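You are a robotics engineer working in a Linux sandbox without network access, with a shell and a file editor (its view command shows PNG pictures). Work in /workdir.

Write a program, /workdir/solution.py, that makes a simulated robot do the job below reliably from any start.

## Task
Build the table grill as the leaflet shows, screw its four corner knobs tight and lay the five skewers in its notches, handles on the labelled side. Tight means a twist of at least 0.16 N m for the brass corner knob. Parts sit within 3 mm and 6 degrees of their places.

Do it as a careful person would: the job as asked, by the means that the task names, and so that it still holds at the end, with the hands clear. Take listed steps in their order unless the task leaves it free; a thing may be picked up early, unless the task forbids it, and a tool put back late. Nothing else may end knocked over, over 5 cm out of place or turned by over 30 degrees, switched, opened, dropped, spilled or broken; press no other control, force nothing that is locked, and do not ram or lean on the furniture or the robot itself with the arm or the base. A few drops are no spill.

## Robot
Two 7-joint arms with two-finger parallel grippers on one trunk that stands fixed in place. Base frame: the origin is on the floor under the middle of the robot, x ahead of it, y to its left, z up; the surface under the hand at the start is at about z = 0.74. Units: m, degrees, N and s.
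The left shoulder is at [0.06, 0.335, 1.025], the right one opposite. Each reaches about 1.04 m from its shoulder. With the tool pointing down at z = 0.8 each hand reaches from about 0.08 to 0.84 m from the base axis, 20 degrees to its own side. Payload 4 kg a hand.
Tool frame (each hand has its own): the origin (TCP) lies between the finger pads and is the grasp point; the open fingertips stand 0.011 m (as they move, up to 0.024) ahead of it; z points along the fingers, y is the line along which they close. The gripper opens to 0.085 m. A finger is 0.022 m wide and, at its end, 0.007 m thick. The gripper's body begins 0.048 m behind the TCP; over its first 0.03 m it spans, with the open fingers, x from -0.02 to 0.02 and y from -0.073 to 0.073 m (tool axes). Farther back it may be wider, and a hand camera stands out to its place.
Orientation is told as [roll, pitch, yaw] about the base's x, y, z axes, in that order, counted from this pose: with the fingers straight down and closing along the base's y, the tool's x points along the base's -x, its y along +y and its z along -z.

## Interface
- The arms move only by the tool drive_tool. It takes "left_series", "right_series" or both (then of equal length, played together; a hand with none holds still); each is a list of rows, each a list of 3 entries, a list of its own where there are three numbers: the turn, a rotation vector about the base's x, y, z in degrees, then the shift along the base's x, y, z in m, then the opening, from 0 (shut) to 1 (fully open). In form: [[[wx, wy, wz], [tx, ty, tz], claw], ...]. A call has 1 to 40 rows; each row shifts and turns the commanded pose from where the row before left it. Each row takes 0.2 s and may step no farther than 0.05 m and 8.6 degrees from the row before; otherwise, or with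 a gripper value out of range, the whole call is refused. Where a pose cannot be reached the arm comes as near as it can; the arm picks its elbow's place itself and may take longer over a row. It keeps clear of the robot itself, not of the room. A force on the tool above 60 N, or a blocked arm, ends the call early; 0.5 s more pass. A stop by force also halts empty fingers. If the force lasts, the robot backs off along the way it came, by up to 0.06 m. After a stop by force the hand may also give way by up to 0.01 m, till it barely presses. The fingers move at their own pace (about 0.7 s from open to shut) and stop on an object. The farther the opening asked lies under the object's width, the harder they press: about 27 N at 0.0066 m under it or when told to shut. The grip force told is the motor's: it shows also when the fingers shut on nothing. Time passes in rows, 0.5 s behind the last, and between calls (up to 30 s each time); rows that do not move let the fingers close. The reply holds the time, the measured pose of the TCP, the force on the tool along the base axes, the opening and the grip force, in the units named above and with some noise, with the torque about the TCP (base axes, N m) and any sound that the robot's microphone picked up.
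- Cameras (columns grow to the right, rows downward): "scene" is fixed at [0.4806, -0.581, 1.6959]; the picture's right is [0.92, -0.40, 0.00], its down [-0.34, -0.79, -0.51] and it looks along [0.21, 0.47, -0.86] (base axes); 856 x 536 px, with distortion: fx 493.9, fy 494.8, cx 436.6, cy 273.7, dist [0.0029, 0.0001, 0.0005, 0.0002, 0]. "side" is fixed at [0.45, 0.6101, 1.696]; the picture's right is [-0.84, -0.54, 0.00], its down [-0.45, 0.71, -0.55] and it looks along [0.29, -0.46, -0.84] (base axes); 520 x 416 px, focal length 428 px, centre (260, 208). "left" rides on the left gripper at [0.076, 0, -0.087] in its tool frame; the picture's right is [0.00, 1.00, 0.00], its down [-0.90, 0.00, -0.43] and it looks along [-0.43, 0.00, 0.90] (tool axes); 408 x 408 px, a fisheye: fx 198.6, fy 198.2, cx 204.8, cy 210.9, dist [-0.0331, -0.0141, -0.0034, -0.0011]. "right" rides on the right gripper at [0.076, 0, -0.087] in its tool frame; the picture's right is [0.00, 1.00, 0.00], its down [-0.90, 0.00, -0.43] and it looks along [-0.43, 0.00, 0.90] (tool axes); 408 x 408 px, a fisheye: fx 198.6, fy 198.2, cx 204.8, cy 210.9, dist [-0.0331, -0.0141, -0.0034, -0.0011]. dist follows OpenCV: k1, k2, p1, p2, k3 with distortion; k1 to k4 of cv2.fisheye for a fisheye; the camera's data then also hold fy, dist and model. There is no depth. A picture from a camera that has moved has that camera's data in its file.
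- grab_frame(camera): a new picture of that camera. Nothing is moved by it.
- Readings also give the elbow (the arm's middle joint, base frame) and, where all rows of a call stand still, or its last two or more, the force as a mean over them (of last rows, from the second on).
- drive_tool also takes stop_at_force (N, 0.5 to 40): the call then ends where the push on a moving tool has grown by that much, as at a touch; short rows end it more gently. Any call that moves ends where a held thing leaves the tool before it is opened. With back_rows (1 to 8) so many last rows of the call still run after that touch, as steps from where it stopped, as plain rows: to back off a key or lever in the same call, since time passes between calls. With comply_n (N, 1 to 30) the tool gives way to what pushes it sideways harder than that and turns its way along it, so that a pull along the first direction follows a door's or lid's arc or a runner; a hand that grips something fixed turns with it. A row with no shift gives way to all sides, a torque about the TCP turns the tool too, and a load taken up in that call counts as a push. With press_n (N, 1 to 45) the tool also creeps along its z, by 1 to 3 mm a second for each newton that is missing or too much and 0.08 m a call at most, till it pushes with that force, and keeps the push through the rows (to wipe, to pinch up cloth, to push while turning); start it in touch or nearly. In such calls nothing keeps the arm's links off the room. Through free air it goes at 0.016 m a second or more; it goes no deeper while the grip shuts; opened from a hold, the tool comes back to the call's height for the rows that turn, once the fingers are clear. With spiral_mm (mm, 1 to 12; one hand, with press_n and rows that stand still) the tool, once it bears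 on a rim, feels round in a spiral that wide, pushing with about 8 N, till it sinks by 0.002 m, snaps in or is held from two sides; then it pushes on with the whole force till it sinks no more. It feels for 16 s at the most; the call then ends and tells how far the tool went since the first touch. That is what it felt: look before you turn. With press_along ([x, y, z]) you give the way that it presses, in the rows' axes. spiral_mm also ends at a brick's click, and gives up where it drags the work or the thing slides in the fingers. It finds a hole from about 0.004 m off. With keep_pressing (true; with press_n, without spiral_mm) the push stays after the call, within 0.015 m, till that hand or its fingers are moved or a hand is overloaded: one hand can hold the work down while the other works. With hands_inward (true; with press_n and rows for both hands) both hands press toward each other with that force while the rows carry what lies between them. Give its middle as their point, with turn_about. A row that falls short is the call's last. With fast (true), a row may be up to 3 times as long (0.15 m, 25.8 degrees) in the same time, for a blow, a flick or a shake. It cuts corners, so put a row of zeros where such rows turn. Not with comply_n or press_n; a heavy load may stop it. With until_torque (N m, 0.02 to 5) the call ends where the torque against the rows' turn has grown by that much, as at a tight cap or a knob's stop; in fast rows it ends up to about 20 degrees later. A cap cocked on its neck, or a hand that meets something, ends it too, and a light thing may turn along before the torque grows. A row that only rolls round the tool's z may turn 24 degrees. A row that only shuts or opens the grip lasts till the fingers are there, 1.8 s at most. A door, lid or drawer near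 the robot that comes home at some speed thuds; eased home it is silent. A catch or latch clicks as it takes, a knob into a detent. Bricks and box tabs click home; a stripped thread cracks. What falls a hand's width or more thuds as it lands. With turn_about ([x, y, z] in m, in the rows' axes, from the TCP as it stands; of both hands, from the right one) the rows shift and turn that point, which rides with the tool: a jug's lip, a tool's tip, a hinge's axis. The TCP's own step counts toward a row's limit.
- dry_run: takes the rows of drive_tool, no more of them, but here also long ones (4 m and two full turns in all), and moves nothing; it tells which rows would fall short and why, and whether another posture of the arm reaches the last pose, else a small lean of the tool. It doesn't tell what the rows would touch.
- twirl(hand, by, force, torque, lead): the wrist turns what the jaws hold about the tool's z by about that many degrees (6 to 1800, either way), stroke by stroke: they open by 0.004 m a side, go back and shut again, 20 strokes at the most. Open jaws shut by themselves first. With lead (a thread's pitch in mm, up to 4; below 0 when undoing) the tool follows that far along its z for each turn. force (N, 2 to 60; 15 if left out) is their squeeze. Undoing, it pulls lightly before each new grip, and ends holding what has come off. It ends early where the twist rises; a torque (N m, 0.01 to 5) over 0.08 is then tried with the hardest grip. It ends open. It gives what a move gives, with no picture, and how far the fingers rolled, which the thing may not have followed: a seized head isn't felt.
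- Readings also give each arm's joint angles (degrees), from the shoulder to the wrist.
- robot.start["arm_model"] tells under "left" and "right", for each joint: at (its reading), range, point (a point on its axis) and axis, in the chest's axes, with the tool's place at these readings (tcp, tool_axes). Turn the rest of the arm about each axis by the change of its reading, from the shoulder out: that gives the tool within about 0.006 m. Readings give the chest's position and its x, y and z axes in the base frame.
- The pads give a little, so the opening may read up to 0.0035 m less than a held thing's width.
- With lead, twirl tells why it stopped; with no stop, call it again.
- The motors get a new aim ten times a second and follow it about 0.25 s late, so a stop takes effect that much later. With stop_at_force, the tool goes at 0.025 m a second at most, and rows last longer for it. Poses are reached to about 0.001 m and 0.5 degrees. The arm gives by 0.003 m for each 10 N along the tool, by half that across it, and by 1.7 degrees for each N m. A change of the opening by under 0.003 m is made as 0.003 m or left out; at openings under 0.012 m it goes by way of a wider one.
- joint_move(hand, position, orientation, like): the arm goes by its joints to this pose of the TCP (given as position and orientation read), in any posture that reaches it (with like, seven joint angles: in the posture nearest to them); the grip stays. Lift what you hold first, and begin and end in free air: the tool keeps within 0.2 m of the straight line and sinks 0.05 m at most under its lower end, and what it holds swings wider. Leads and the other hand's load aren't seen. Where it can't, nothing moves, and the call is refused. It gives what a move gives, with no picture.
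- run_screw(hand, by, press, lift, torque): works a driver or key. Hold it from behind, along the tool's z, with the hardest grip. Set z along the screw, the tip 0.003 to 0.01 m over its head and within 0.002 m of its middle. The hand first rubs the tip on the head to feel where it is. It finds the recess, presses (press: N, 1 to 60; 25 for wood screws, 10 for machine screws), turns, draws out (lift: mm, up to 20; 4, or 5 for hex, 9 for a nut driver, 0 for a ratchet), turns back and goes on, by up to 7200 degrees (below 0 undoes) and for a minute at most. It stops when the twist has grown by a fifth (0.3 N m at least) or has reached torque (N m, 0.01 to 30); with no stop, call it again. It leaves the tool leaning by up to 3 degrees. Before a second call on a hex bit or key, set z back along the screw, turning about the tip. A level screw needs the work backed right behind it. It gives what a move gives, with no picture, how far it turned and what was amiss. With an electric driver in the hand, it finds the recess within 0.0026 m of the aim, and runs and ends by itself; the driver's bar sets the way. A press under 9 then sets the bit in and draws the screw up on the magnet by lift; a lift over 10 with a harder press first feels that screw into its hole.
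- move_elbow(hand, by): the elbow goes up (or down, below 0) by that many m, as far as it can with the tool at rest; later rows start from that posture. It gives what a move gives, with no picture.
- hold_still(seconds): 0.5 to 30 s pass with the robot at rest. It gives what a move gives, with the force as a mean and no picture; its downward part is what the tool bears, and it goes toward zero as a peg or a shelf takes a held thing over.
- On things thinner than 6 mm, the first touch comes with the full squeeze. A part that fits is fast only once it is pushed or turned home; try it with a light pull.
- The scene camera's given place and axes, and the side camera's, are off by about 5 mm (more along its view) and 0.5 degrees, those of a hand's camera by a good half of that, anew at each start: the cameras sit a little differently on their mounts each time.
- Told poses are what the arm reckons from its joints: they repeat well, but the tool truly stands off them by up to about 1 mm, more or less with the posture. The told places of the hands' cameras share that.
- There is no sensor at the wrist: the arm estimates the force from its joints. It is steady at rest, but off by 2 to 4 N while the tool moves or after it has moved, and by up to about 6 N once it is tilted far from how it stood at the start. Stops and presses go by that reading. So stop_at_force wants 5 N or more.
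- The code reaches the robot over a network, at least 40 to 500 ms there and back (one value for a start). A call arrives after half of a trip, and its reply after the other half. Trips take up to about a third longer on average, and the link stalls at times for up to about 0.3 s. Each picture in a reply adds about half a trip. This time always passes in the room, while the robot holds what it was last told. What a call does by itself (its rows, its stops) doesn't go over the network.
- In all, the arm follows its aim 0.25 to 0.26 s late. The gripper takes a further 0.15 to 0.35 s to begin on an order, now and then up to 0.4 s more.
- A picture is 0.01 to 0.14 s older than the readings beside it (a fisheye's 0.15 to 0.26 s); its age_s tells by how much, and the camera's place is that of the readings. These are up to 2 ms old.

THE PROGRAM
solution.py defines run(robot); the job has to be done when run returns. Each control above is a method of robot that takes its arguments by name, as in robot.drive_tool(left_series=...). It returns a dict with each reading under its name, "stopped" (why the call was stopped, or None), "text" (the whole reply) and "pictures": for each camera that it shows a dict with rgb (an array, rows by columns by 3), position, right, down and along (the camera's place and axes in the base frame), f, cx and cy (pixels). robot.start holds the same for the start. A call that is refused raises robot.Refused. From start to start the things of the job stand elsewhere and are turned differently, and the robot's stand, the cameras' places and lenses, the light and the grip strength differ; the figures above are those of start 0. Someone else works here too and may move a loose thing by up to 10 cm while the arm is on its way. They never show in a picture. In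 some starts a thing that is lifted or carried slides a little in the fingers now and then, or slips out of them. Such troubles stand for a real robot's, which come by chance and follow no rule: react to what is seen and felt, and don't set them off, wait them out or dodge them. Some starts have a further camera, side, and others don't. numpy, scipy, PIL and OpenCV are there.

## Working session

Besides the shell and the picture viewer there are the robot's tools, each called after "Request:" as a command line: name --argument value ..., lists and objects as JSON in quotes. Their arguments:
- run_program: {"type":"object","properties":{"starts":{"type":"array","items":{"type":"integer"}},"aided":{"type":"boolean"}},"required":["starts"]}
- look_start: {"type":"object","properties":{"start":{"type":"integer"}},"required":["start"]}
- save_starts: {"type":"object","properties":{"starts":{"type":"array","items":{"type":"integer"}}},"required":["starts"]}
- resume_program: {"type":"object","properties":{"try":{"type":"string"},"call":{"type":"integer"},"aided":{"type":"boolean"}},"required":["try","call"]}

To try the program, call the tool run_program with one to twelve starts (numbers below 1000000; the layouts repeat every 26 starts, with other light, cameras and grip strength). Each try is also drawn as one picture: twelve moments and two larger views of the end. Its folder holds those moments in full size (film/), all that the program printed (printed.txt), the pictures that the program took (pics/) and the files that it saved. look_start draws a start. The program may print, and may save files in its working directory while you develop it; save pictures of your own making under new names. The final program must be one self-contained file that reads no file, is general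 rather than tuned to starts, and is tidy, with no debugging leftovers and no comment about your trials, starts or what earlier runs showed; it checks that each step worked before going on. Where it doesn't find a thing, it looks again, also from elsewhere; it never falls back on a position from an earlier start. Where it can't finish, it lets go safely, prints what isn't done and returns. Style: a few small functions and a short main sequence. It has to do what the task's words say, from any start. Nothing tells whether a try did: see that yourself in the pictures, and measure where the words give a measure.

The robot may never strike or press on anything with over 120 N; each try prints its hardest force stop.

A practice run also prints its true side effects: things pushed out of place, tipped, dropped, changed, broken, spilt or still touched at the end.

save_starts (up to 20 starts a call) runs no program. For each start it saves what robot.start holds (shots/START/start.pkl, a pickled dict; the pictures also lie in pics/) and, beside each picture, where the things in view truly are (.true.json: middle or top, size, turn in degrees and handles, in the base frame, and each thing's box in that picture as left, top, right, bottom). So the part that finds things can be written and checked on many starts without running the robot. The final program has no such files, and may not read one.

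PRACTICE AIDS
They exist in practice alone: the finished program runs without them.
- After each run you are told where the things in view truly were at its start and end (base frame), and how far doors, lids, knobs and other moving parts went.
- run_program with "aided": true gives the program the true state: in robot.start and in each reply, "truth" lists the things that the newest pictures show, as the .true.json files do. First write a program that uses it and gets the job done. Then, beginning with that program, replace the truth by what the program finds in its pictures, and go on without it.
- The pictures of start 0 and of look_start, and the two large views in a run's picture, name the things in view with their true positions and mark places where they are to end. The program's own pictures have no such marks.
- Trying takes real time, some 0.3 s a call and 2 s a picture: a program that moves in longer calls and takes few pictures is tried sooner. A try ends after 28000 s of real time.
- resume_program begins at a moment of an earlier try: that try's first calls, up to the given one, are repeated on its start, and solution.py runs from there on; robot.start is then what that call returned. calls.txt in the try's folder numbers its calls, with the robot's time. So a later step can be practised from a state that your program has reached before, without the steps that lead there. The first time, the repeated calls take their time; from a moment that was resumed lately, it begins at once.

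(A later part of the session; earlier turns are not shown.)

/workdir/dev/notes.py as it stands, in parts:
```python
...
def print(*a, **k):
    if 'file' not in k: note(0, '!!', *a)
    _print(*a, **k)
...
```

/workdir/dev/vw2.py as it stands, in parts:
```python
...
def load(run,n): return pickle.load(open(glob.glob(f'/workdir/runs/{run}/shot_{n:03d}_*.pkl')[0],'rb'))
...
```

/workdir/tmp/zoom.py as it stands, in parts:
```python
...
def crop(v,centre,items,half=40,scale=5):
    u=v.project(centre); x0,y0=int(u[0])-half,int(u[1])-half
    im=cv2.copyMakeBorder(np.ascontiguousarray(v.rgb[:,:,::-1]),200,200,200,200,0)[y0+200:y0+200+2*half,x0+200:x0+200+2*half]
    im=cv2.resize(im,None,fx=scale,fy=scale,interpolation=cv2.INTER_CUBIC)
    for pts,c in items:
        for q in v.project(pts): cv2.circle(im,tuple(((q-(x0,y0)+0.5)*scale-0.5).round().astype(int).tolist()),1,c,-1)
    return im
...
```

View /workdir/tmp/chk158.png

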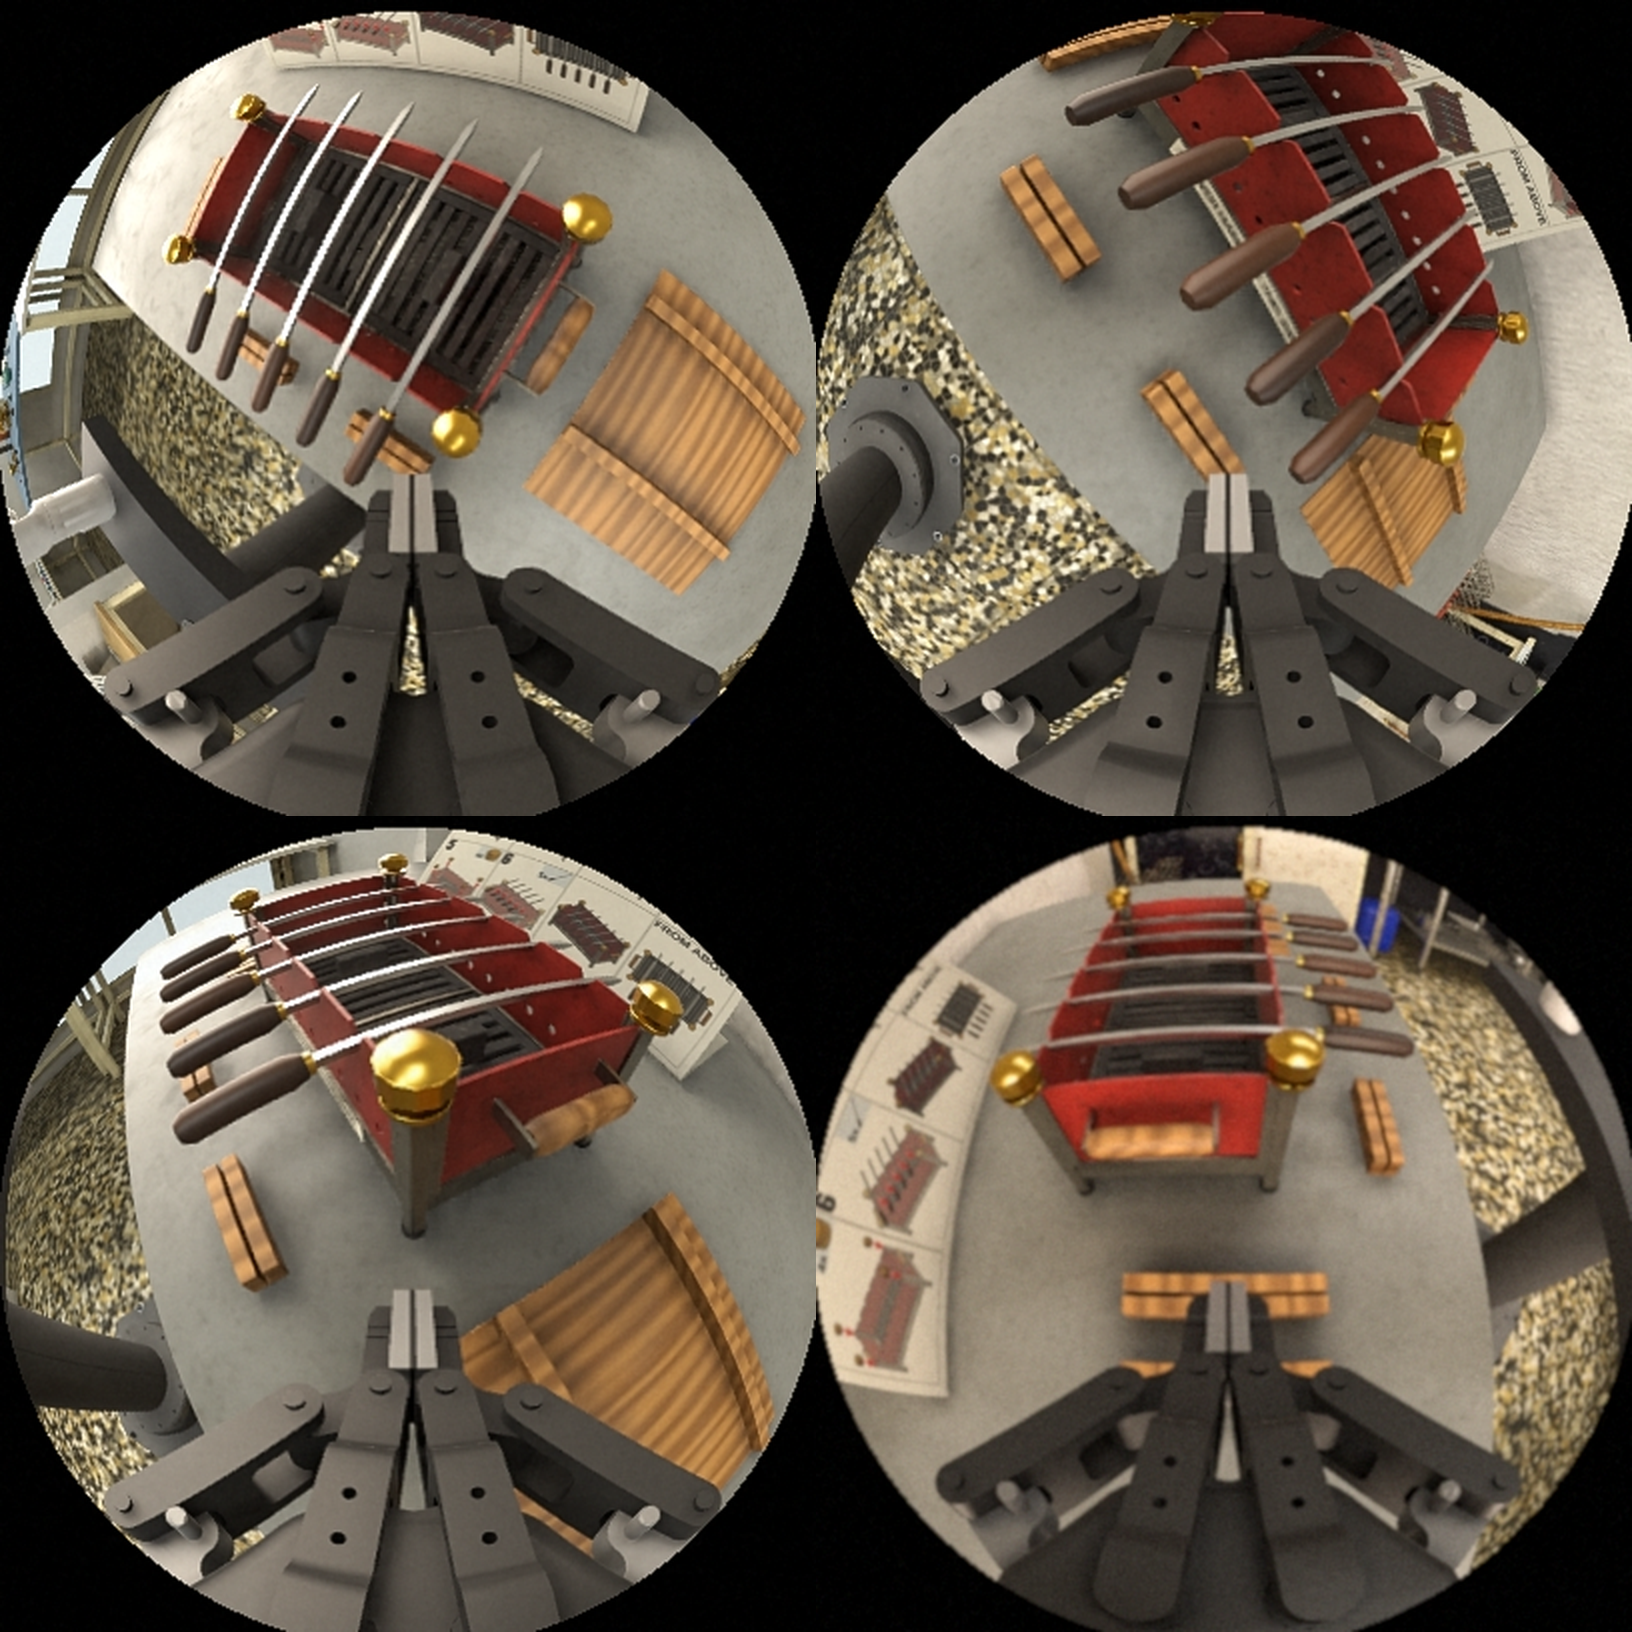

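```bash
cd /workdir; sed -n 379,406p src/b_parts.py; python3 - <<'E'
import json,glob
f=sorted(glob.glob('shots/*/pics/*scene*.true.json'))[:1] or sorted(glob.glob('shots/*/**/*.true.json',recursive=True))[:1]
print(f)
d=json.load(open(f[0]))
items=d if isinstance(d,list) else d.get('things',d)
for t in items:
    if 'skewer' in str(t): print(t); break
E
python3 -c "
from PIL import Image
d='runs/034_start158/pics/'
a=Image.open(d+'896_right.png').crop((90,30,300,250)).resize((840,880),Image.LANCZOS)
b=Image.open(d+'898_right.png').crop((170,20,370,240)).resize((800,880),Image.LANCZOS)
o=Image.new('RGB',(1640,880)); o.paste(a,(0,0)); o.paste(b,(840,0)); o.save('tmp/chk158b.png')"
cmp solution.py tmp/final_b.py && echo same; grep -nE "open\(|pickle|imwrite|\.save\(|truth" solution.py | head
```

```text
class Skewer(Kind):
    """Its origin is on its axis, and x points to its tip."""
    name = "skewer"
    boxes = [((-123, -63), span(7.3), span(7.3)), ((-63, 122), span(2.5), span(2.5))]
    axis, handle = spun(Y, 90), [(0, -122.6), (3.5, -122.6), (6, -120), (7.3, -115.6), (7.3, -74.6), (5, -66.8)]
    ferrule = [(4.5, -66.6), (4.5, -62.6), (2.5, -62.6)]
    edge_boxes = [((-63, 110), span(2.5), span(2.5)), ((-116, -72), span(4.8), span(4.8))]
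    edges = np.vstack([sharp_edges(Solids.drawn(edge_boxes[:1]), 0.005), turned_edges(handle + ferrule, axis)])
    patches = turned_patches(handle, "handle", axis, 10) + turned_patches(ferrule[:2], "brass", axis, 10)
    lines = [row for y in (-2.7, 2.7) for row in strokes((-60, y, 0), (110, y, 0), 8)]
    line_width = 3
    homes = [Pose((-0.005, -0.212 - 0.044 * i, 0.02)) for i in range(5)]
    colour, spot, spot_size, heights = "handle", (-95, 0, 0), 14, (7, 20, 50, 100, 113)
    tilts, yaws = spun(Y, (0, 15, 30, -15)), range(0, 360, 3)
    spread = (5, 3, 3, 0, 1.5, 1.5)
    same = spun(X, (0, 180))
    grasps = [g for x, depth in grid((0, -20, 20, 50), (-13, -3)) for g in pinches(
        x, depth, 0.005, range(0, 37, 12), abs(x) / 15 + 2 * (depth > -5), play=0.014)]
    grasps += [g._replace(pick=spun(X, tilt) @ g.hold) for x, tilt in grid((0, -20, 20), (-14, -7, 7, 14))
               for g in pinches(x, -2.5, 0.005, range(0, 46, 9), 3 + abs(x) / 15 + abs(tilt) / 7, play=0.008)]
    grasps += [g for x in (-90, -104) for g in pinches(x, -4.5, 0.0148, range(0, 37, 12), 5, play=0.014, firm=False)]
    grasps += [g for x, tilt in grid((-84, -100), (-14, -7, 7, 14))
               for g in pinches(x, -3.2, 0.0148, range(0, 46, 9), 6 + abs(tilt) / 7, spun(X, tilt), 0.0065, False)]
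    seats = [Pose((-0.0207, 0.044 * i, 0.102)) for i in (2, 1, 0, -1, -2)]
    rests = spun(Y, [1.7]) + 0.0047 * Z
    hover, watched, slide, tolerance = 0.05, True, (1.5, 0.3, 4, 0, 3, 0.5), (2.2, 3, 4, 360, 3, 2)


['shots/0/pics/000_scene.true.json']
{'name': 'dark-handled skewer', 'centre': [0.7, -0.177, 0.76], 'size': [0.015, 0.243, 0.015], 'yaw': -90.0, 'tilt': 0, 'foot_top_z': [0.753, 0.768], 'box': [402, 297, 507, 342]}
same
```

View /workdir/tmp/chk158b.png

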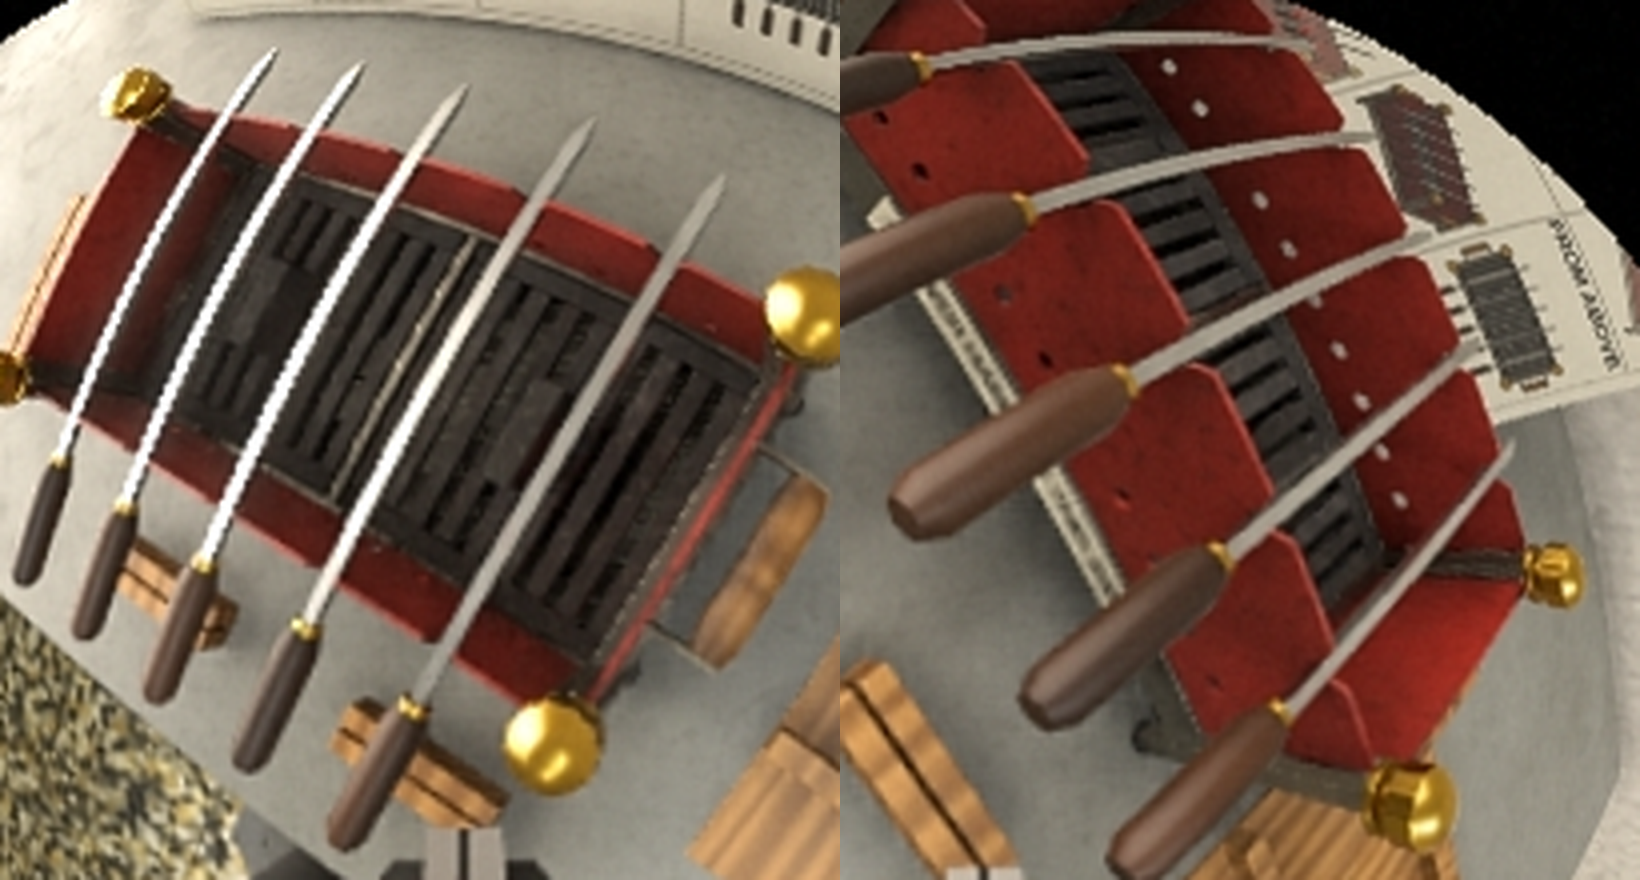

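```bash
cd /workdir; cat runs/03[34]_start*/printed.txt | sed 's/While fitting [^:]*: //' | cut -c1-90 | sort | uniq -c | sort -rn; grep -l slipped runs/03[34]_start*/printed.txt | wc -l; for d in runs/03[34]_start*; do cmp -s $d/solution.py solution.py || echo differs $d; done
```

```text
     24 The grill is built, its knobs are tight and the skewers lie in it.
      6 the knob is not where it was.
      5 the knob has slipped from the hand.
      5 the end wall has slipped from the hand.
      3 the skewer is not where it was.
      3 the grate is not where it was.
      2 the long wall has slipped from the hand.
      2 the left arm stopped short: out of reach.
      2 the grate has slipped from the hand.
      1 there is no way to move the skewer.
      1 the skewer has slipped from the hand.
      1 the left arm stopped short: stopped in row 8 (left hand): the arm was blocked; the command
      1 the knob lies otherwise than it seemed.
      1 the fingers met something on the way to the skewer.
      1 the end wall is not where it was.
8
```

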